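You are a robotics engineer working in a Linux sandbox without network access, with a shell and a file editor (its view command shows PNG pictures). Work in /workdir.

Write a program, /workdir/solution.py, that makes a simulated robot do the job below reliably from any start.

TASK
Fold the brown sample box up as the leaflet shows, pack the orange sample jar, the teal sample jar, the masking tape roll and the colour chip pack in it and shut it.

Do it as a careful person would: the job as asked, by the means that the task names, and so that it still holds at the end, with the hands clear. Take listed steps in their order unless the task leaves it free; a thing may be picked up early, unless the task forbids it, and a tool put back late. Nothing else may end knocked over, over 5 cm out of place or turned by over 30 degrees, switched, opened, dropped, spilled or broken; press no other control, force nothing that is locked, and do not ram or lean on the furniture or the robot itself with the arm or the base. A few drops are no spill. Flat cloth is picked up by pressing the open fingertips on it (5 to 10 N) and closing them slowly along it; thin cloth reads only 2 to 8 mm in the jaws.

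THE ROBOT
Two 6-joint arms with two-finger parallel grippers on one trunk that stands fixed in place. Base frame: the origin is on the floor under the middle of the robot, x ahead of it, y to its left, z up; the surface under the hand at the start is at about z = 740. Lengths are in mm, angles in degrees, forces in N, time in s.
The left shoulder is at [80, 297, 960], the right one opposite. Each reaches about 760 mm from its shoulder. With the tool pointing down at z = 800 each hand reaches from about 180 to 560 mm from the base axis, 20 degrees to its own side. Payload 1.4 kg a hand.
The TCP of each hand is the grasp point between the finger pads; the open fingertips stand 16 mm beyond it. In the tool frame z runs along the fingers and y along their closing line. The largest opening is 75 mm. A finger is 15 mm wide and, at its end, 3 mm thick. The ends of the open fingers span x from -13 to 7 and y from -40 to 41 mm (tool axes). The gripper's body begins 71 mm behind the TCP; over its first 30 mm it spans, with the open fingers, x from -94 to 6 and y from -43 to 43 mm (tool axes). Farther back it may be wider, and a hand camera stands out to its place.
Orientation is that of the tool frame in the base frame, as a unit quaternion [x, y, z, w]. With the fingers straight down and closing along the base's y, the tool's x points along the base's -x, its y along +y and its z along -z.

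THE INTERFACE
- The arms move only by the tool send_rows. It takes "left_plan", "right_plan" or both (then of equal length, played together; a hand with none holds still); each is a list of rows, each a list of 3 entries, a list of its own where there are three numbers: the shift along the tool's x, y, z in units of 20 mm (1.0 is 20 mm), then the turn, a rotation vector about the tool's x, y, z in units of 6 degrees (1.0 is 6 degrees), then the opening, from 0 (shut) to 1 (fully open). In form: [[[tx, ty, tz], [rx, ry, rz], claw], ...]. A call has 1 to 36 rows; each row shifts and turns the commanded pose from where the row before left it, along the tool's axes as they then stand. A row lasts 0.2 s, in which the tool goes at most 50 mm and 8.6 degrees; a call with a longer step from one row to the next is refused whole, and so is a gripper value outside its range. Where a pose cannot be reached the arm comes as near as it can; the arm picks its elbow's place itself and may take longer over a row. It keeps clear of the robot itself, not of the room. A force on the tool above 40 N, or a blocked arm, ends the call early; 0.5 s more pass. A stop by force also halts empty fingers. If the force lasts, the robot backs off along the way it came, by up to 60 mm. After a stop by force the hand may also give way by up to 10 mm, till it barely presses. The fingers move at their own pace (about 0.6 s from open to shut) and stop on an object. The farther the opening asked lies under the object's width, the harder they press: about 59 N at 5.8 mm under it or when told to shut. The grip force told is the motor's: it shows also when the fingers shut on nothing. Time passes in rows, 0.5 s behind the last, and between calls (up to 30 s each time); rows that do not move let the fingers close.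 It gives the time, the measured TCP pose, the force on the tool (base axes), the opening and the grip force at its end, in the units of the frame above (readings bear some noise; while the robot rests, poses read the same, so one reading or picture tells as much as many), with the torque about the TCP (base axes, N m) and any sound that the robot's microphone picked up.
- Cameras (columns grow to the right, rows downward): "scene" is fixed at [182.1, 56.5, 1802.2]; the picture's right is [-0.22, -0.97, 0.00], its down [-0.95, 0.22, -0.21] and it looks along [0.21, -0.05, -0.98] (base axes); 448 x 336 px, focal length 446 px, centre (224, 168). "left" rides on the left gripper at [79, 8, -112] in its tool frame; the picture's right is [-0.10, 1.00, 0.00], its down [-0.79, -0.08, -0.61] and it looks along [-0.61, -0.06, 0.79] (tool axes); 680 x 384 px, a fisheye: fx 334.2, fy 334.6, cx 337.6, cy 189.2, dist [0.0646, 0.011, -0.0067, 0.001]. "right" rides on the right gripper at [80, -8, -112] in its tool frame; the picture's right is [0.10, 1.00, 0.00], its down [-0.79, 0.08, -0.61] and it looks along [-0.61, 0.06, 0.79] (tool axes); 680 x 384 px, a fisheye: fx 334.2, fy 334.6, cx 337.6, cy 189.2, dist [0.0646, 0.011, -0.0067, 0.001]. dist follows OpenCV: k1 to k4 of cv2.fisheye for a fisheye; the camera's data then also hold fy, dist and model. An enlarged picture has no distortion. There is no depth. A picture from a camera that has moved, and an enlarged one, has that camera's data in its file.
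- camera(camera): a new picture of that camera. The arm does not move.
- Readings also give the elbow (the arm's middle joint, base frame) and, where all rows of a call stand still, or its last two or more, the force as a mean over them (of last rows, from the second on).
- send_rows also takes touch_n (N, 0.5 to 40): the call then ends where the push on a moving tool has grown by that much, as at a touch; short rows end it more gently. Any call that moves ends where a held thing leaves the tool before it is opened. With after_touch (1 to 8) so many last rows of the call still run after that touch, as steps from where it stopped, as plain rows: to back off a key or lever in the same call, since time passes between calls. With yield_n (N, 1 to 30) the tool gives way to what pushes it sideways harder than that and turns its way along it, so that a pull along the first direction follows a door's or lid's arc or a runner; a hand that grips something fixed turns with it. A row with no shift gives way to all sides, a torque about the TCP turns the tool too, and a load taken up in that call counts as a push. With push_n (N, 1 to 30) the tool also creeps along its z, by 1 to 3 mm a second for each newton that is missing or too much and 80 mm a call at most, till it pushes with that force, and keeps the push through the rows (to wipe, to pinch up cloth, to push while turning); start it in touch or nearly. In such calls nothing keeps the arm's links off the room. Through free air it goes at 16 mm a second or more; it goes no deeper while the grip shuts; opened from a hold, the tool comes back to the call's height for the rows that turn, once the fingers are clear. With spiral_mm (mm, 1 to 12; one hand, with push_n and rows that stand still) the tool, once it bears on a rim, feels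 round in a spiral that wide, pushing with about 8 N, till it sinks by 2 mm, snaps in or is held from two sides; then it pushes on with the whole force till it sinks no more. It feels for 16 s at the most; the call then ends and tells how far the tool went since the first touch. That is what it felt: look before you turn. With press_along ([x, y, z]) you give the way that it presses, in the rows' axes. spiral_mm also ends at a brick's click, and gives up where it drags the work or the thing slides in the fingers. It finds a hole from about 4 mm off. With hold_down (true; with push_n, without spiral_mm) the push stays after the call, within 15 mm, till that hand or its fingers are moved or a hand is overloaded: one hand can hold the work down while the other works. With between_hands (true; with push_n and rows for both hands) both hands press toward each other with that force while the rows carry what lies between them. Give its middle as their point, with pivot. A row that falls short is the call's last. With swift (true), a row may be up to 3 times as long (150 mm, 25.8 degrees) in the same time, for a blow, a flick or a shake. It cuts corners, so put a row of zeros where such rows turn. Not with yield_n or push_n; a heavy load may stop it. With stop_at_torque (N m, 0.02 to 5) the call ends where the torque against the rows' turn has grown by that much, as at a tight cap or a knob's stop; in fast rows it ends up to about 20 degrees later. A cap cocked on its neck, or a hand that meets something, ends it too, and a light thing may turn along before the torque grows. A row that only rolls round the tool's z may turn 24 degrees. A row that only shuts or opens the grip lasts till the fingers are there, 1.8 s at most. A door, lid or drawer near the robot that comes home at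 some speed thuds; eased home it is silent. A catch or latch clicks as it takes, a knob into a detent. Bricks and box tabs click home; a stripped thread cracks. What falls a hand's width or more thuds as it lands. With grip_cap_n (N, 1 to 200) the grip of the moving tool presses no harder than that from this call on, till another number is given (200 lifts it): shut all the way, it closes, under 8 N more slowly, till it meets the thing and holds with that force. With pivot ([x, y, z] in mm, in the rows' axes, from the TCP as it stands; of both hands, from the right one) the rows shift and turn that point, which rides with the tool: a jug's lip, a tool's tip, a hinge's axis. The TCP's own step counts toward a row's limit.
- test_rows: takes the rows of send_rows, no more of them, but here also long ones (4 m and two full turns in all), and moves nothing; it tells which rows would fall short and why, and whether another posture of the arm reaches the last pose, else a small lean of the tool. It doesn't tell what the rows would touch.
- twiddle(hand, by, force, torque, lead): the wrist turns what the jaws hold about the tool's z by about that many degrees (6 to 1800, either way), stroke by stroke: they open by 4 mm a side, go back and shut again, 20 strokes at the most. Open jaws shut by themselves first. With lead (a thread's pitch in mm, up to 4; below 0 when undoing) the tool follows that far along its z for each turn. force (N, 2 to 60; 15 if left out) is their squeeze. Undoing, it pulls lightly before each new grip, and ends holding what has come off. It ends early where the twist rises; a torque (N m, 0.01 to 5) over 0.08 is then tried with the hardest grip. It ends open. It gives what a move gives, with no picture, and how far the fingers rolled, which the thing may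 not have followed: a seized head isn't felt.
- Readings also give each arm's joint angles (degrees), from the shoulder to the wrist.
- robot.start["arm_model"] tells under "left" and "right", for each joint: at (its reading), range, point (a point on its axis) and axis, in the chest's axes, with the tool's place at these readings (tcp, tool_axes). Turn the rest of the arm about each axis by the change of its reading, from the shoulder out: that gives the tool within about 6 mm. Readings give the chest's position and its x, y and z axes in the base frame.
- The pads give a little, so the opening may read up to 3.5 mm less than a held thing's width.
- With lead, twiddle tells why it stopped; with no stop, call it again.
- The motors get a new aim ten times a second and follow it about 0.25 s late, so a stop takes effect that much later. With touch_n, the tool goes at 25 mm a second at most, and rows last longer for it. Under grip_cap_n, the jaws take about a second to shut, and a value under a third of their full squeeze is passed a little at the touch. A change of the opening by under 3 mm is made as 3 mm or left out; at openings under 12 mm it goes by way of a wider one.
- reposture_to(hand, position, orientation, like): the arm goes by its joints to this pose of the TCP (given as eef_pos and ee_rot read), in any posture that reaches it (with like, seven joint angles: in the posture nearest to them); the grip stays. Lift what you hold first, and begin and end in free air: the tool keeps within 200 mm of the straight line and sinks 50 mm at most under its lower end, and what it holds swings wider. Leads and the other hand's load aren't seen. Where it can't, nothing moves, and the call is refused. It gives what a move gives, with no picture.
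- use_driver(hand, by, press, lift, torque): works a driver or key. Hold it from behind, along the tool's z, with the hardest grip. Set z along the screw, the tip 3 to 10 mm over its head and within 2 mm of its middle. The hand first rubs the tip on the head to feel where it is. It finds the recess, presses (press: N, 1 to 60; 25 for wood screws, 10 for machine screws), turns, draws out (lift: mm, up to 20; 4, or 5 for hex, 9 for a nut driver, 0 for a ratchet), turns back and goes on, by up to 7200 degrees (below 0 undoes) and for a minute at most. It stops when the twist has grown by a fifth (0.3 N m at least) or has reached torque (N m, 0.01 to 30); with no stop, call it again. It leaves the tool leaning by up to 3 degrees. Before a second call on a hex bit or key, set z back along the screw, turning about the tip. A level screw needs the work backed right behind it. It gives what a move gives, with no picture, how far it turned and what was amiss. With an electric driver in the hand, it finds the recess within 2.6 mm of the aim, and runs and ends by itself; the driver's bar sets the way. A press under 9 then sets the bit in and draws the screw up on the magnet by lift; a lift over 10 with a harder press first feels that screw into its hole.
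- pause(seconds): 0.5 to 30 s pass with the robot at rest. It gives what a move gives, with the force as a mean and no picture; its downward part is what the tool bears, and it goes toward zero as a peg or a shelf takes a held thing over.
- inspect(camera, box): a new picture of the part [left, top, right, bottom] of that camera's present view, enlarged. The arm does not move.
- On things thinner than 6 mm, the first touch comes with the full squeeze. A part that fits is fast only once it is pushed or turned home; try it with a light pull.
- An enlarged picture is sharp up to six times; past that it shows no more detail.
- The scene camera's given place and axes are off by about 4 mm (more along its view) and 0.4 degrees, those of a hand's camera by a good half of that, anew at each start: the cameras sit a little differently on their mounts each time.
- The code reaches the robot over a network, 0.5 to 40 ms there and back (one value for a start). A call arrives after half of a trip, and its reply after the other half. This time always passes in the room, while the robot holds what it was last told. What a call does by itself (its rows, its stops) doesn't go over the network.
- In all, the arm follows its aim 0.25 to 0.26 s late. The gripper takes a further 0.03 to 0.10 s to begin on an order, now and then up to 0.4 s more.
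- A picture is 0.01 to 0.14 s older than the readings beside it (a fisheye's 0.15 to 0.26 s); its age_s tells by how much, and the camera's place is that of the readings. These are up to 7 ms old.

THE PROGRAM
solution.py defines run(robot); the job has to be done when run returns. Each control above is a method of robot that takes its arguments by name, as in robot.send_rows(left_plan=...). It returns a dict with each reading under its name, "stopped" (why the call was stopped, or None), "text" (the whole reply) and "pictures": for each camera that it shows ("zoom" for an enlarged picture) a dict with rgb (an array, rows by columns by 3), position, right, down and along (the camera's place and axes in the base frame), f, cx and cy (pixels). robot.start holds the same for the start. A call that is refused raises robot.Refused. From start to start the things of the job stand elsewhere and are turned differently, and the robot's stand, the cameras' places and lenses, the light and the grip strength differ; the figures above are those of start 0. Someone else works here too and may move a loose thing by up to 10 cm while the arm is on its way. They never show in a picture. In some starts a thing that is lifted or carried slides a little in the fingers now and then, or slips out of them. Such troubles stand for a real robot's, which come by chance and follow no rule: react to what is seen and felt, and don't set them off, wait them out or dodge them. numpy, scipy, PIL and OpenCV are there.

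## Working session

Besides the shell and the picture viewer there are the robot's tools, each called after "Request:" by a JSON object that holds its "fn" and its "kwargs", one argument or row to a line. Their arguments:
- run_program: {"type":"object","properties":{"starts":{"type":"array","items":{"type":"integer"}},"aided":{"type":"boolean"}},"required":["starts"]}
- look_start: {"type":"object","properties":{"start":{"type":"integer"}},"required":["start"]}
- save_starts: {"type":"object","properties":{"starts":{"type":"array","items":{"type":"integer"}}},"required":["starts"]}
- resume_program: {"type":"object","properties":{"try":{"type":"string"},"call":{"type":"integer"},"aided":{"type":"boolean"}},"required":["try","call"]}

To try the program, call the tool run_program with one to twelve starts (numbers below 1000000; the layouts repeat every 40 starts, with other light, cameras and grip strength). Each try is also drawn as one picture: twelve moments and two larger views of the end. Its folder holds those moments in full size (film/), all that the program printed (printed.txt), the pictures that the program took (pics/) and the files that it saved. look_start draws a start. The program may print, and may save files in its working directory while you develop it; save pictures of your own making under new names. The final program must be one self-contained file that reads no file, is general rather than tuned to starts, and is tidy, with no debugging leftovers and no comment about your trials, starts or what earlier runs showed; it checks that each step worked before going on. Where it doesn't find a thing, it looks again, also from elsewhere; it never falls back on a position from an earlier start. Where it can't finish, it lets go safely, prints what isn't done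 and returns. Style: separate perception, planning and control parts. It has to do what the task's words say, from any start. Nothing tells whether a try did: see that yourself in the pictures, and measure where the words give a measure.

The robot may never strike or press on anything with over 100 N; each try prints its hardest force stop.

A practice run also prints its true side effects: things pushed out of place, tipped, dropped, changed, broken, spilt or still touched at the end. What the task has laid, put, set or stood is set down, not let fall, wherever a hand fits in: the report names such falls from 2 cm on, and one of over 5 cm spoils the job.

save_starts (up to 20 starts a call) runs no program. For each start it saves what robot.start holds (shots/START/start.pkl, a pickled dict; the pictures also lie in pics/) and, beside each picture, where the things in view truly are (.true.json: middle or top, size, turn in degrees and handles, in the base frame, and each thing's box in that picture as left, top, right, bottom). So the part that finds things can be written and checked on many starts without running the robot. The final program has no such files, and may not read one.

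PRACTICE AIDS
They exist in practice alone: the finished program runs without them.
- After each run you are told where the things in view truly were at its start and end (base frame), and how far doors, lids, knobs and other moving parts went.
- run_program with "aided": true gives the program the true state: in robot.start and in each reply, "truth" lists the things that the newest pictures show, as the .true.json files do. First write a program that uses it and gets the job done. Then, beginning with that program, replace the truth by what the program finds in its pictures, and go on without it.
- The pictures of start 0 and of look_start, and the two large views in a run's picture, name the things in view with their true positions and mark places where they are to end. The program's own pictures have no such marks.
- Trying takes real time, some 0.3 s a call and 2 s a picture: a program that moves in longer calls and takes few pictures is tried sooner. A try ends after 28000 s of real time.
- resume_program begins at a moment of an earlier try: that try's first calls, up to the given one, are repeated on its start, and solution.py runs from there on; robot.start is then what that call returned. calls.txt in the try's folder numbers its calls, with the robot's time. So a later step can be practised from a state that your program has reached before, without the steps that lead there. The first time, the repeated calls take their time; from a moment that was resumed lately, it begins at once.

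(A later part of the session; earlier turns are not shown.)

View /workdir/tmp/s.png

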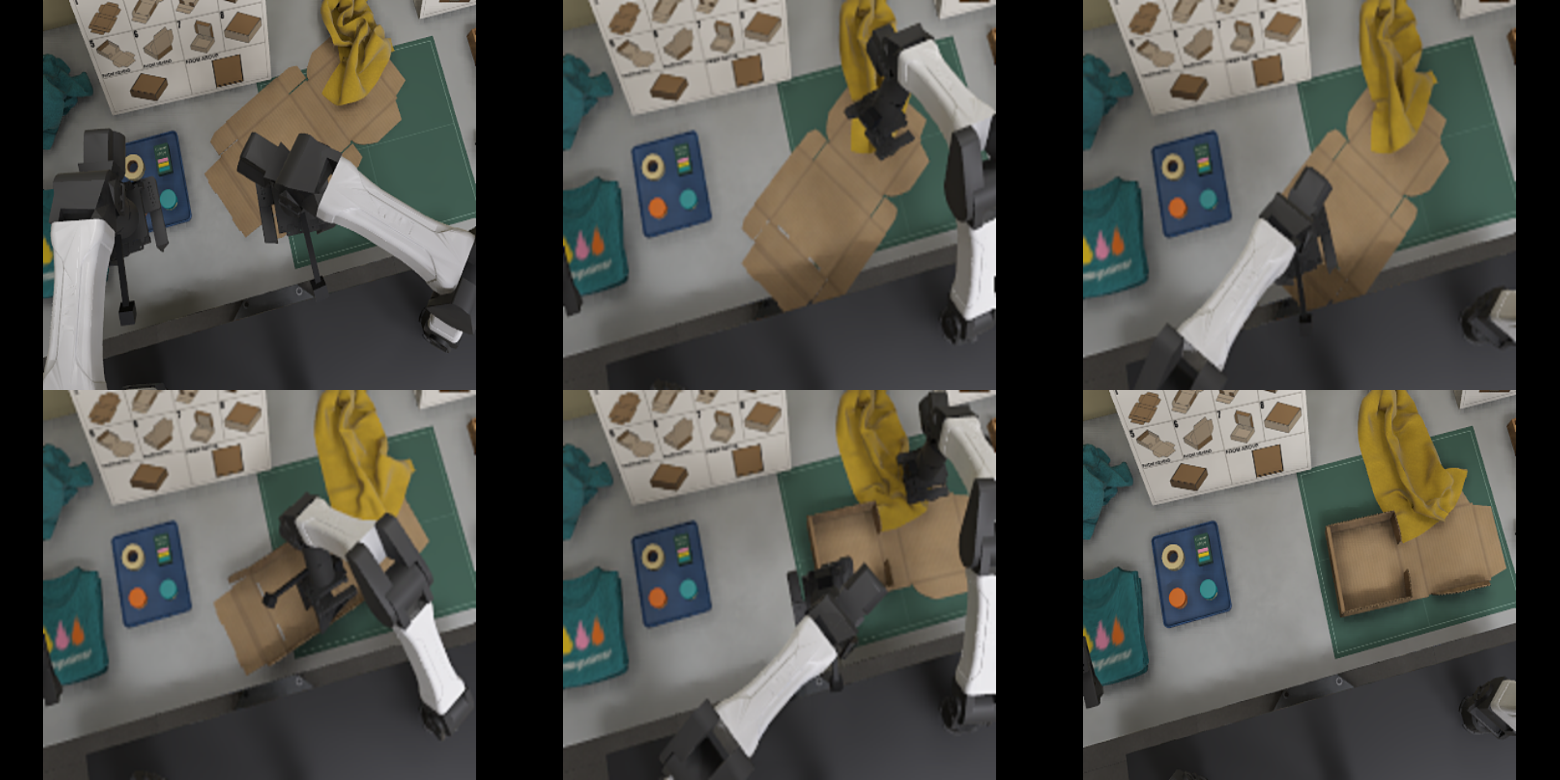

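```bash
cd /workdir && cat tmp/cr.py; cat tools/ed.py; for s in 41 43 47 52 54 60 63 78; do echo "$s: $(grep -E "^[0-9]+-[0-9]+ " runs/087_start$s/dev.txt | awk '{o=$2; if($2=="crease"||$2=="stand"||$2=="overfold"||$2=="ear"){o=substr($2,1,2)":"substr($3,1,1); if($4=="wing")o=o"w"}; if($NF=="STOPPED")o=o"!"; printf "%s ",o}')"; done; grep -h "leant" runs/087_start*/dev.txt | head
```

```text
exec(open('/workdir/tools/f.py').read())
import os
for d in sys.argv[1:]:
  for p in sorted(glob.glob(f'/workdir/runs/{d}_*')):
    run,st=os.path.basename(p).split('_start'); st=int(st)
    if not os.path.exists(p+'/log.pkl'): continue
    L=logs(run,'start%d'%st); F=fits(run,'start%d'%st); txt=open(p+'/dev.txt').read()
    for m in re.finditer(r'(?m)^(\d+)-(\d+) crease (.*?) room',txt):
        a,b,name=int(m[1]),int(m[2]),m[3]
        f=[f for f in F if a<f['n']<=b and f['kind']=='align'][-1]; box=f['fit'].box; th0=f['truth'][1].get(name,np.nan)
        if th0>15: continue
        nx=[g for g in F if g['n']>b]; th1=nx[0]['truth'][1].get(name,np.nan) if nx else np.nan
        cut=Section(box,name,-238 if 'wing' in name else 0 if name in('near','far') else -15,1)
        o='%s/%2d %-9s %4.1f->%4.1f '%(run,st,name,th0,th1)
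        ns=[n for n in range(f['n']+1,b+1) if L[n]['control']=='send_rows']
        def row(n):
            r=L[n]; x=r['arms']['right']; T=x['at']; inner=np.sign(T[:3,1]@cut.n); t=apply(T,[0,inner*x['width']/2,16])-cut.spot(0)
            Fo=np.array(x['force']); g=float(re.search(r'right_finger_force: ([\d.]+)',r['text'])[1])
            return t@cut.n,t[2],bearing(-T[2,2],-T[:3,2]@cut.n),x['width']-cut.length,g,Fo@cut.n,Fo[2],'stopped in' in r['text'],np.sign(T[:3,0]@cut.k),np.degrees(np.arcsin(T[:3,2]@cut.k))
        R=[row(n) for n in ns]
        i=next((i for i,r in enumerate(R) if r[2]>10 or r[7]),len(R)-1)
        o+='c%2d p%3.0f|'%R[0][8:]
        for r in R[max(i-2,0):i+1]: o+=' a%4.1f z%4.1f r%4.1f w%5.1f g%4.1f n%3.0f z%3.0f%s|'%(r[:7]+('S' if r[7] else '',))
        print(o)
def edit(p,*pairs):
    s=open(p).read()
    for a,b in pairs:
        assert s.count(a)==1,(p,s.count(a),a[:70])
        s=s.replace(a,b)
    open(p,'w').write(s)
def between(p,a,b):
    s=open(p).read(); i=s.index(a); return s[i:s.index(b,i)]
A,B,C,D,E,F=['/workdir/fin/'+n+'.py' for n in ('a_geometry','b_model','c_vision','d_control','e_planning','f_job')]; H='/workdir/dev/hook.py'
41: drag cr:f st:f carry cr:n cr:n carry cr:n cr:n st:n ov:n ov:n cr:i cr:i cr:i ea:n ea:f ea:n carry ea:f pin raise_front carry pin roll_over lock cr:fw! cr:fw! cr:fw carry cr:fw! st:fw carry cr:nw st:nw ov:nw cr:f st:f carry hold lift_lid lift_lid push_lid carry carry carry hold lift_lid! lift_lid push_lid carry carry hold hold 
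43: cr:f! cr:f drag st:f carry cr:n cr:n cr:n carry cr:n! cr:n st:n ov:n ov:n cr:i ea:n ea:f carry ea:n ea:f pin raise_front carry pin roll_over lock cr:fw st:fw carry cr:nw st:nw ov:nw cr:f st:f carry hold lift_lid push_lid hold push_lid hold push_lid hold push_lid hold push_lid hold push_lid 
47: drag cr:f st:f cr:n st:n carry ov:n cr:i carry ea:n ea:f ea:n ea:f pin raise_front carry pin roll_over lock cr:fw carry st:fw carry cr:nw st:nw carry ov:nw cr:f st:f carry hold lift_lid push_lid hold push_lid hold push_lid hold push_lid hold push_lid carry place place place place backstop lower_lid backstop lower_lid 
52: drag drag cr:f drag drag drag st:f cr:n st:n carry ov:n ov:n cr:i carry ea:n ea:f ea:n ea:f pin raise_front carry pin roll_over lock cr:fw cr:fw! carry cr:fw cr:fw st:fw cr:nw st:nw carry ov:nw cr:f st:f carry hold lift_lid lift_lid push_lid carry place place place place carry backstop lower_lid 
54: drag cr:f st:f carry cr:n! cr:n st:n ov:n ov:n cr:i ea:n ea:f ea:n ea:f pin raise_front carry pin roll_over lock cr:fw! cr:fw cr:fw st:fw cr:nw st:nw carry ov:nw cr:f st:f carry hold lift_lid push_lid hold push_lid hold push_lid hold push_lid hold push_lid carry place place place place carry backstop lower_lid carry! carry! carry backstop lower_lid 
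60: drag cr:f st:f carry cr:n cr:n cr:n cr:n st:n carry ov:n cr:i cr:i! carry ea:n ea:f ea:n ea:n ea:f pin raise_front carry pin roll_over lock lock cr:fw st:fw carry cr:nw st:nw ov:nw cr:f st:f carry hold lift_lid push_lid hold push_lid hold push_lid hold push_lid hold push_lid hold push_lid 
63: drag cr:f st:f carry cr:n cr:n carry st:n ov:n cr:i cr:i ea:n ea:f ea:n carry ea:f pin raise_front carry pin roll_over lock cr:fw st:fw carry cr:nw st:nw ov:nw cr:f st:f carry hold lift_lid push_lid hold push_lid place place 
78: drag cr:f st:f carry cr:n cr:n carry cr:n cr:n carry st:n ov:n ov:n cr:i ea:n ea:f ea:n ea:f pin raise_front carry pin roll_over lock cr:fw st:fw carry cr:nw carry st:nw carry ov:nw cr:f st:f carry hold lift_lid hold lift_lid 
   !! 889 the left forearm leant on something, up to 6 N
   !! 890 the left forearm leant on something, up to 4 N
   !! 891 the left forearm leant on something, up to 4 N
   !! 906 the left forearm leant on something, up to 5 N
   !! 1008 the left forearm leant on something, up to 8 N
   !! 1009 the left forearm leant on something, up to 7 N
   !! 1010 the left forearm leant on something, up to 6 N
```

```bash
cd /workdir && sed -i 's/crease (.\*?) room/crease (.*?) \\((.*?)\\) room/; s/o=.%s\/%2d %-9s %4.1f->%4.1f .%(run,st,name,th0,th1)/o="%2d %-6s %s %3.0f->%2.0f "%(st,name[:6],m[4].replace(" ",""),th0,th1)/' tmp/cr.py && python3 tmp/cr.py 087 | sed 's/  */ /g' | sort -k2,2 -s | cut -c1-190
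```

```text
41 far 21,7 0->22 c 1 p -0| a14.0 z-5.8 r-3.6 w 14.4 g 0.0 n -0 z 20| a 3.5 z-6.7 r-3.2 w -2.2 g12.1 n -3 z 20| a 8.9 z-9.2 r40.0 w -6.2 g21.9 n -2 z 27|
41 far wi 21,7 0-> 4 c 1 p -1| a13.9 z-6.3 r-3.4 w 14.9 g 0.1 n -4 z 21| a 6.2 z-6.5 r-3.6 w -1.6 g13.8 n -4 z 21| a 0.7 z 1.0 r19.1 w-14.4 g 0.1 n 3 z 4S|
41 far wi 21,10 4-> 4 c-1 p -1| a13.2 z-5.0 r-3.5 w 14.6 g 0.7 n -1 z 19| a 6.7 z-6.2 r-3.7 w -1.9 g14.7 n -5 z 20| a21.0 z 2.7 r38.6 w-11.5 g 0.1 n 2 z 7S|
41 far wi 18,4 4-> 4 c-1 p -0| a10.2 z-4.8 r-2.9 w 14.6 g 0.0 n 2 z 20| a 1.3 z-4.9 r-3.0 w -1.9 g14.9 n -0 z 20| a 4.5 z-5.9 r40.3 w-12.3 g 0.0 n 6 z 26|
41 far wi 24,7 4->23 c-1 p -0| a13.4 z-5.7 r-3.1 w 14.9 g 0.2 n 2 z 20| a 2.7 z-5.6 r-2.8 w -2.5 g14.2 n 1 z 20| a22.2 z-11.6 r36.7 w -9.1 g12.0 n 4 z 33|
43 far 21,7 0-> 8 c 1 p 0| a14.9 z-2.0 r-3.9 w 14.3 g 0.1 n -1 z 20| a 3.0 z-3.4 r-3.3 w -3.5 g 6.7 n -4 z 20| a-7.8 z 4.2 r24.7 w-20.5 g 0.0 n 2 z 3S|
43 far 21,10 8->28 c 1 p 0| a16.0 z-2.6 r-3.8 w 14.5 g 0.1 n -0 z 22| a 5.2 z-3.6 r-3.5 w -2.9 g13.8 n -4 z 24| a 9.8 z-9.0 r40.7 w -4.3 g 6.7 n -4 z 28|
43 far wi 21,7 0->23 c 1 p -0| a13.4 z-3.8 r-3.4 w 14.7 g 0.0 n -2 z 20| a 3.8 z-4.1 r-3.2 w -1.9 g13.2 n -4 z 19| a 8.1 z-9.1 r40.7 w -6.9 g24.3 n 1 z 24|
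47 far 21,7 0->18 c 1 p -0| a11.3 z-3.0 r-3.5 w 14.3 g 0.1 n 4 z 21| a 0.9 z-3.8 r-3.1 w -1.9 g14.3 n 1 z 21| a10.4 z-8.6 r39.5 w -6.3 g25.7 n 2 z 25|
47 far wi 21,7 0->18 c 1 p -2| a12.4 z-4.1 r-3.9 w 14.8 g 0.1 n -1 z 20| a 2.3 z-5.0 r-3.5 w -2.4 g 9.0 n -1 z 19| a13.0 z-11.1 r38.9 w -5.1 g29.5 n 3 z 27|
52 far 21,7 0->18 c 1 p 0| a10.8 z-1.7 r-3.6 w 14.3 g 0.1 n 2 z 18| a 0.6 z-3.0 r-3.4 w -3.1 g 8.1 n -0 z 18| a 8.8 z-4.1 r40.6 w -5.8 g24.5 n 3 z 25|
52 far wi 21,7 0-> 3 c 1 p 0| a12.1 z-4.2 r-3.5 w 15.2 g 0.1 n 4 z 21| a 2.7 z-4.5 r-3.5 w -2.5 g12.5 n -3 z 20| a 8.9 z-7.6 r39.9 w-12.4 g 0.0 n 1 z 23|
52 far wi 21,10 3-> 4 c 1 p 0| a14.6 z-3.3 r-4.0 w 14.6 g 0.0 n 4 z 19| a 6.0 z-5.1 r-3.8 w -1.6 g13.7 n -3 z 19| a13.7 z 0.6 r17.1 w-14.5 g 0.1 n 4 z 3S|
52 far wi 18,4 4-> 5 c 1 p -0| a11.2 z-3.3 r-3.2 w 14.6 g 0.0 n 6 z 19| a 2.0 z-3.8 r-3.2 w -2.2 g15.6 n 3 z 20| a 3.9 z-3.2 r40.4 w-12.1 g 0.1 n 2 z 19|
52 far wi 24,7 5->24 c 1 p 0| a12.2 z-3.0 r-3.5 w 14.6 g 0.1 n 0 z 20| a 3.4 z-3.3 r-3.4 w -2.5 g13.4 n -1 z 21| a14.5 z-10.6 r39.7 w -5.2 g30.3 n 3 z 29|
54 far 21,7 0->19 c 1 p 0| a10.5 z-1.6 r-3.2 w 14.4 g 0.1 n -1 z 20| a 2.2 z-2.2 r-3.2 w -3.0 g 9.4 n -3 z 18| a 7.1 z-5.0 r40.4 w -5.5 g25.4 n 1 z 23|
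54 far wi 21,7 0-> 3 c 1 p -1| a12.2 z-3.8 r-3.5 w 14.7 g 0.0 n 3 z 21| a 2.9 z-3.9 r-3.6 w -1.4 g14.2 n -1 z 20| a-2.3 z 0.5 r18.4 w-14.4 g 0.0 n 4 z 1S|
54 far wi 21,10 3-> 5 c 1 p -1| a13.6 z-4.2 r-3.6 w 14.1 g 0.0 n -0 z 20| a 6.7 z-4.4 r-4.0 w -1.7 g15.4 n -2 z 20| a10.3 z-12.1 r39.8 w-12.9 g 0.0 n -0 z 24|
54 far wi 18,4 5->23 c 1 p -0| a10.6 z-2.9 r-3.3 w 14.7 g 0.0 n 3 z 20| a 0.9 z-3.4 r-3.3 w -2.9 g12.8 n -3 z 20| a 4.6 z-3.9 r40.9 w -7.0 g20.7 n 3 z 22|
60 far 21,7 0->20 c-1 p 0| a11.4 z-2.1 r-3.2 w 14.5 g 0.1 n 1 z 21| a 2.0 z-3.1 r-3.3 w -3.0 g10.2 n -3 z 21| a 8.6 z-5.8 r39.9 w -6.3 g28.8 n 3 z 33|
60 far wi 21,7 0->22 c-1 p -1| a13.2 z-3.7 r-3.3 w 14.6 g 0.1 n -1 z 20| a 4.9 z-4.0 r-3.6 w -2.9 g 9.5 n -2 z 20| a12.3 z-8.8 r39.5 w -5.5 g33.8 n 3 z 30|
63 far 21,7 0->18 c 1 p -0| a13.9 z-4.3 r-3.5 w 14.3 g 0.0 n 1 z 20| a 2.8 z-5.1 r-3.0 w -2.5 g13.6 n -1 z 20| a10.8 z-7.6 r39.8 w -7.6 g18.1 n 1 z 28|
63 far wi 21,7 0->18 c 1 p -1| a13.7 z-6.1 r-3.8 w 14.3 g 0.1 n -1 z 21| a 5.5 z-6.6 r-3.9 w -2.5 g12.7 n -2 z 21| a14.9 z-10.4 r39.2 w -6.2 g30.0 n 4 z 32|
78 far 21,7 0->19 c 1 p 0| a13.2 z-0.9 r-3.6 w 14.4 g 0.2 n 0 z 22| a 2.8 z-1.9 r-3.3 w -2.5 g10.3 n -0 z 21| a 7.1 z-6.1 r39.2 w -5.1 g29.5 n -0 z 25|
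78 far wi 21,7 0->18 c 1 p -1| a11.7 z-2.3 r-3.3 w 14.6 g 0.1 n 4 z 19| a 3.4 z-2.6 r-3.3 w -2.5 g 9.3 n -1 z 19| a 9.2 z-7.3 r40.1 w -5.1 g29.2 n 2 z 24|
41 flap 21,7 1->16 c 1 p 0| a10.5 z-4.6 r-2.5 w 15.5 g 1.0 n -1 z 19| a 1.5 z-5.0 r-2.6 w -1.6 g14.5 n -2 z 20| a16.2 z-9.7 r37.4 w -4.8 g30.8 n 1 z 29|
43 flap 21,7 0->14 c 1 p 0| a11.1 z-2.8 r-2.8 w 15.1 g 0.1 n -2 z 21| a 2.2 z-3.2 r-3.1 w -2.5 g13.0 n -5 z 20| a29.1 z-7.9 r33.0 w -4.9 g32.9 n 2 z 35|
47 flap 21,7 0->18 c 1 p 1| a 7.8 z-2.2 r-2.3 w 14.5 g 0.1 n -4 z 19| a-0.3 z-2.2 r-2.6 w -2.0 g12.8 n -5 z 20| a22.8 z-1.4 r34.4 w -5.5 g25.3 n -5 z 26|
52 flap 21,7 0->19 c 1 p 1| a 8.4 z-1.2 r-2.4 w 15.2 g 0.1 n -4 z 18| a-0.3 z-1.2 r-2.8 w -2.2 g12.9 n -5 z 20| a17.0 z 0.1 r36.1 w -6.4 g21.8 n -5 z 23|
54 flap 21,7 1->21 c 1 p 0| a 9.3 z-1.1 r-2.4 w 14.8 g 0.0 n 0 z 20| a 0.4 z-1.3 r-2.7 w -1.4 g13.8 n -4 z 20| a 4.4 z 0.9 r39.2 w -6.3 g23.8 n -7 z 22|
60 flap 21,7 1->22 c 1 p 1| a11.5 z-4.4 r-3.2 w 15.4 g 0.0 n -3 z 20| a 1.3 z-5.0 r-2.9 w -2.5 g12.9 n -1 z 20| a 6.1 z-5.6 r39.6 w -6.8 g22.5 n -1 z 25|
63 flap 21,7 0->12 c 1 p 0| a13.1 z-3.0 r-2.6 w 15.3 g 0.9 n -3 z 21| a 1.6 z-3.3 r-2.6 w -2.0 g15.2 n -5 z 21| a38.7 z-9.1 r30.6 w -6.2 g29.4 n 1 z 36|
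78 flap 21,7 1->22 c 1 p 0| a 8.8 z-0.5 r-2.3 w 15.2 g 0.2 n -3 z 18| a-0.1 z-0.5 r-2.4 w -2.2 g12.9 n -4 z 18| a 1.4 z 2.1 r40.3 w -6.6 g20.5 n -7 z 19|
41 inner 21,7 0->10 c-1 p -1| a 9.7 z-5.3 r-2.2 w 14.9 g 0.0 n -4 z 19| a 2.9 z-5.2 r-2.8 w -1.3 g15.4 n -4 z 20| a37.6 z-8.5 r30.9 w -7.4 g21.0 n -0 z 31|
41 inner 21,10 10->10 c-1 p -1| a11.5 z-5.2 r-2.3 w 14.0 g 0.1 n -3 z 19| a 4.1 z-4.9 r-2.9 w -4.0 g15.4 n -5 z 19| a36.7 z-0.6 r-0.4 w -5.7 g 7.0 n -1 z 4S|
41 inner 18,4 10->28 c-1 p -1| a 9.7 z-5.4 r-2.1 w 14.0 g 0.1 n -1 z 18| a-0.8 z-5.5 r-2.0 w -4.5 g 4.8 n -4 z 19| a 1.3 z 0.7 r39.8 w -4.8 g 2.6 n 1 z 5S|
43 inner 21,7 -0->19 c-1 p -0| a10.0 z-2.4 r-2.5 w 14.8 g 0.0 n 1 z 16| a13.3 z-3.0 r-2.7 w 15.0 g 0.0 n -3 z 21| a 3.1 z-0.4 r-2.4 w 0.4 g 0.0 n -1 z 0S|
47 inner 21,7 0->20 c-1 p -1| a12.9 z-3.0 r-2.4 w 15.2 g 0.0 n -1 z 20| a 4.2 z-3.2 r-2.9 w -2.1 g13.5 n -3 z 19| a 8.5 z-6.8 r38.0 w -5.1 g29.8 n -4 z 29|
52 inner 21,7 -0->17 c-1 p -1| a11.5 z-3.4 r-2.5 w 14.8 g 0.1 n -1 z 19| a 2.8 z-3.5 r-3.0 w -2.6 g12.6 n -3 z 18| a22.8 z-4.4 r35.2 w -6.5 g21.6 n -1 z 29|
54 inner 21,7 0->18 c-1 p -1| a11.4 z-3.2 r-2.2 w 14.9 g 0.0 n -3 z 19| a 2.4 z-3.3 r-2.5 w -2.5 g12.9 n -4 z 18| a 7.0 z-3.4 r37.7 w -6.5 g24.3 n -5 z 23|
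60 inner 21,7 -0->11 c-1 p -1| a13.2 z-3.9 r-2.4 w 15.2 g 0.2 n -1 z 22| a 3.7 z-4.2 r-2.6 w -2.3 g14.7 n -4 z 21| a32.4 z-7.1 r32.0 w -6.6 g22.7 n -0 z 35|
60 inner 21,10 11->17 c-1 p -0| a12.9 z-4.6 r-2.3 w 14.2 g 0.1 n -5 z 22| a 4.6 z-4.2 r-2.7 w -3.0 g15.4 n -7 z 22| a44.5 z-0.9 r26.7 w -4.9 g 6.9 n 1 z 7S|
63 inner 21,7 -0->11 c-1 p -1| a12.9 z-4.2 r-2.2 w 15.1 g 0.0 n -3 z 20| a 3.6 z-4.3 r-2.7 w -2.5 g14.7 n -6 z 19| a29.5 z-6.8 r32.2 w -7.3 g23.9 n -1 z 31|
63 inner 21,10 11->20 c-1 p -1| a11.2 z-4.5 r-2.2 w 14.3 g 0.1 n -4 z 20| a 2.9 z-4.6 r-2.6 w -3.9 g21.6 n -6 z 19| a45.6 z-0.8 r-1.8 w -5.0 g 7.6 n -1 z 7S|
78 inner 21,7 -0->19 c-1 p -1| a 9.7 z-1.8 r-2.0 w 14.9 g 0.0 n 5 z 19| a13.0 z-1.6 r-2.4 w 15.2 g 0.0 n -3 z 18| a-0.4 z 0.3 r-2.0 w -4.2 g 2.8 n -0 z 2S|
41 near 21,7 1-> 4 c 1 p -0| a 6.3 z-1.7 r-2.3 w 14.4 g 0.0 n -4 z 17| a-1.2 z-1.9 r-2.5 w -2.5 g11.1 n -3 z 14| a 1.4 z-2.5 r40.3 w-11.7 g 0.0 n -7 z 16|
41 near 21,10 4-> 4 c 1 p -0| a 6.4 z-1.5 r-2.2 w 14.9 g 0.2 n -5 z 14| a 0.2 z-1.6 r-2.7 w -3.6 g 7.5 n -3 z 11| a53.9 z-4.3 r29.0 w-12.3 g 0.1 n -4 z 18|
41 near 18,4 4-> 5 c 1 p -0| a 5.5 z-2.2 r-2.3 w 14.4 g 0.0 n -2 z 17| a-2.6 z-2.3 r-2.4 w -2.5 g11.3 n -2 z 18| a-5.4 z-2.4 r41.0 w-12.3 g 0.0 n -5 z 16|
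41 near 24,7 5->25 c 1 p -0| a 5.7 z-1.9 r-2.2 w 14.4 g 0.1 n -3 z 15| a-1.2 z-1.9 r-2.5 w -2.7 g10.5 n -3 z 14| a-0.8 z-0.4 r40.4 w -7.7 g20.9 n -5 z 17|
41 near w 21,7 1->21 c 1 p 0| a 6.8 z-4.1 r-2.0 w 14.6 g 0.0 n -3 z 17| a 0.2 z-3.7 r-2.4 w -1.9 g13.3 n -4 z 17| a 8.6 z-3.3 r38.4 w -7.1 g21.4 n -5 z 19|
43 near 21,7 0-> 4 c-1 p -1| a 1.8 z-2.8 r-1.0 w 14.5 g 0.1 n -0 z 15| a 2.7 z-2.4 r-1.2 w 14.3 g 0.2 n -3 z 15| a-1.3 z-2.0 r-2.4 w -3.7 g 6.4 n -1 z 4S|
43 near 21,10 4-> 4 c-1 p -0| a 4.2 z-2.0 r-1.6 w 14.1 g 0.0 n -4 z 13| a 0.9 z-1.9 r-2.8 w -4.3 g 3.9 n -3 z 10| a34.9 z-1.3 r33.0 w-12.3 g 0.0 n -2 z 18|
43 near 18,4 4-> 5 c-1 p -0| a 2.1 z-2.8 r-1.3 w 14.3 g 0.0 n -3 z 20| a-1.6 z-2.8 r-2.3 w -2.5 g12.3 n -1 z 17| a-4.2 z-1.1 r41.2 w-12.3 g 0.0 n -3 z 15|
43 near 24,7 5-> 5 c-1 p -0| a 6.2 z 1.8 r-2.4 w 14.5 g 0.0 n 0 z 2| a 8.5 z 3.4 r-2.8 w 14.5 g 0.1 n 1 z -3| a 2.7 z-1.3 r-1.4 w 14.5 g 0.1 n -1 z 2S|
43 near 21,7 5->25 c-1 p -0| a 2.6 z-2.4 r-1.2 w 14.1 g 0.0 n -2 z 16| a-1.4 z-2.6 r-2.1 w -2.7 g11.8 n -0 z 12| a-0.6 z 1.2 r40.5 w -7.7 g21.4 n -7 z 16|
43 near w 21,7 1->22 c 1 p 1| a 3.5 z-2.9 r-1.3 w 14.5 g 0.1 n -2 z 16| a-0.6 z-2.8 r-2.4 w -1.9 g13.2 n -2 z 15| a 0.2 z 1.3 r40.4 w -7.5 g16.5 n -5 z 17|
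47 near 21,7 1->20 c 1 p 0| a 4.9 z-2.2 r-1.7 w 15.1 g 0.0 n -2 z 17| a 5.9 z-1.9 r-2.0 w 14.8 g 0.1 n -4 z 16| a-0.2 z-0.5 r-2.6 w -3.0 g 6.6 n -1 z 4S|
47 near w 21,7 1->22 c-1 p 1| a 8.0 z-1.0 r-2.7 w 14.6 g 0.0 n -5 z 15| a 1.9 z-0.9 r-3.2 w -2.7 g 9.0 n -3 z 12| a 3.1 z 1.4 r40.1 w -7.0 g20.3 n -5 z 17|
52 near 21,7 1->16 c 1 p 1| a 6.7 z-0.9 r-2.3 w 15.2 g 0.0 n -2 z 15| a 1.9 z-1.0 r-3.2 w -2.8 g10.0 n -3 z 14| a 2.2 z 1.6 r33.6 w -7.3 g17.8 n -5 z 18|
52 near w 21,7 0->18 c-1 p 1| a 7.7 z-2.1 r-2.8 w 14.0 g 0.0 n -5 z 16| a 1.6 z-2.1 r-3.3 w -2.8 g10.9 n -5 z 15| a 1.5 z 0.9 r33.7 w -7.3 g20.1 n -6 z 17|
54 near 21,7 1-> 4 c 1 p -0| a 2.3 z-2.3 r-1.8 w 14.4 g 0.0 n -2 z 19| a 4.0 z-1.6 r-2.1 w 14.1 g 0.1 n -5 z 15| a-2.7 z-0.8 r-2.4 w -3.6 g 5.9 n -0 z 3S|
54 near 21,10 4->18 c 1 p -0| a 5.7 z-1.5 r-2.2 w 15.3 g 0.2 n -4 z 14| a-1.0 z-1.8 r-2.6 w -2.7 g11.3 n -3 z 12| a37.8 z 1.2 r32.4 w -6.7 g19.6 n -3 z 18|
54 near w 21,7 1->22 c-1 p 1| a 9.2 z-1.2 r-2.4 w 14.7 g 0.1 n -2 z 18| a 1.1 z-1.3 r-2.5 w -1.7 g11.9 n -3 z 16| a 2.0 z 2.9 r40.5 w -6.7 g19.8 n -3 z 16|
60 near 21,7 1-> 4 c-1 p -0| a 2.8 z-1.3 r-2.2 w 14.2 g 0.1 n -4 z 16| a-2.8 z-1.4 r-2.8 w -3.3 g 7.6 n -3 z 14| a-2.1 z 1.3 r26.0 w-10.9 g 0.1 n 2 z 4S|
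60 near 21,10 4-> 4 c-1 p -0| a 6.2 z-1.2 r-2.4 w 15.1 g 0.1 n -4 z 14| a-1.1 z-1.1 r-2.8 w -3.7 g 7.1 n -4 z 10| a35.0 z-1.0 r33.1 w-12.3 g 0.1 n -3 z 17|
60 near 18,4 4-> 5 c-1 p -0| a 6.3 z-1.6 r-2.3 w 14.2 g 0.1 n -3 z 19| a-1.3 z-2.0 r-2.4 w -3.0 g10.4 n -3 z 18| a-5.5 z-0.4 r41.4 w-11.6 g 0.1 n -4 z 13|
60 near 24,7 5->25 c-1 p -0| a 6.4 z-1.7 r-2.3 w 14.2 g 0.1 n -5 z 18| a-0.7 z-1.7 r-2.4 w -3.0 g11.0 n -3 z 16| a-0.6 z 1.2 r40.5 w -7.3 g20.7 n -6 z 19|
60 near w 21,7 1->21 c 1 p 0| a 9.6 z-3.1 r-2.1 w 14.6 g 0.1 n -3 z 19| a 1.8 z-3.3 r-2.4 w -1.9 g13.1 n -4 z 19| a 6.2 z-1.9 r38.7 w -6.5 g26.0 n -6 z 20|
63 near 21,7 1-> 6 c 1 p 0| a 6.0 z-1.7 r-2.3 w 14.5 g 0.0 n -5 z 16| a-2.3 z-1.7 r-2.4 w -2.8 g10.5 n -3 z 16| a 2.7 z-2.4 r39.6 w-12.3 g 0.1 n -5 z 14|
63 near 21,10 6->18 c 1 p 1| a 7.0 z-1.1 r-2.3 w 14.3 g 0.0 n -6 z 15| a-0.7 z-1.2 r-2.6 w -3.4 g 8.9 n -4 z 13| a40.8 z-0.8 r31.3 w -8.4 g16.8 n -3 z 19|
63 near w 21,7 1->22 c-1 p 1| a 7.4 z-1.2 r-2.2 w 14.8 g 0.1 n -3 z 17| a-0.8 z-1.3 r-2.4 w -2.8 g 9.0 n -3 z 16| a 0.2 z 0.3 r40.5 w -7.3 g21.6 n -6 z 17|
78 near 21,7 0-> 3 c 1 p -0| a 5.2 z-0.4 r-2.3 w 14.1 g 0.0 n -5 z 17| a-0.9 z-1.0 r-2.7 w -3.3 g 7.6 n -3 z 14| a-2.2 z 0.7 r40.6 w-12.3 g 0.0 n -4 z 13|
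78 near 21,10 3-> 5 c 1 p 0| a 7.9 z-0.7 r-2.4 w 14.1 g 0.1 n -4 z 14| a 0.8 z-0.7 r-2.9 w -3.6 g 6.0 n -4 z 14| a12.1 z 0.2 r37.7 w-12.0 g 0.1 n -6 z 17|
78 near 18,4 5->10 c 1 p 0| a 3.0 z-0.5 r-1.5 w 14.4 g 0.0 n -1 z 16| a-2.7 z-0.6 r-2.3 w -3.6 g10.9 n -0 z 14| a-7.5 z 7.0 r26.3 w-12.3 g 9.5 n -0 z 1S|
78 near 24,7 10->28 c 1 p 0| a 4.0 z-0.5 r-1.8 w 13.8 g 0.1 n -4 z 15| a-1.8 z-0.7 r-2.4 w -3.9 g10.8 n -2 z 13| a 0.8 z 0.6 r40.4 w -4.8 g 7.0 n -5 z 16|
78 near w 21,7 1->23 c-1 p 0| a 6.0 z-0.7 r-2.4 w 14.6 g 0.0 n -5 z 15| a-0.4 z-0.9 r-2.7 w -2.5 g 8.9 n -3 z 16| a 0.4 z 1.7 r40.7 w -6.2 g21.1 n -6 z 17|
```

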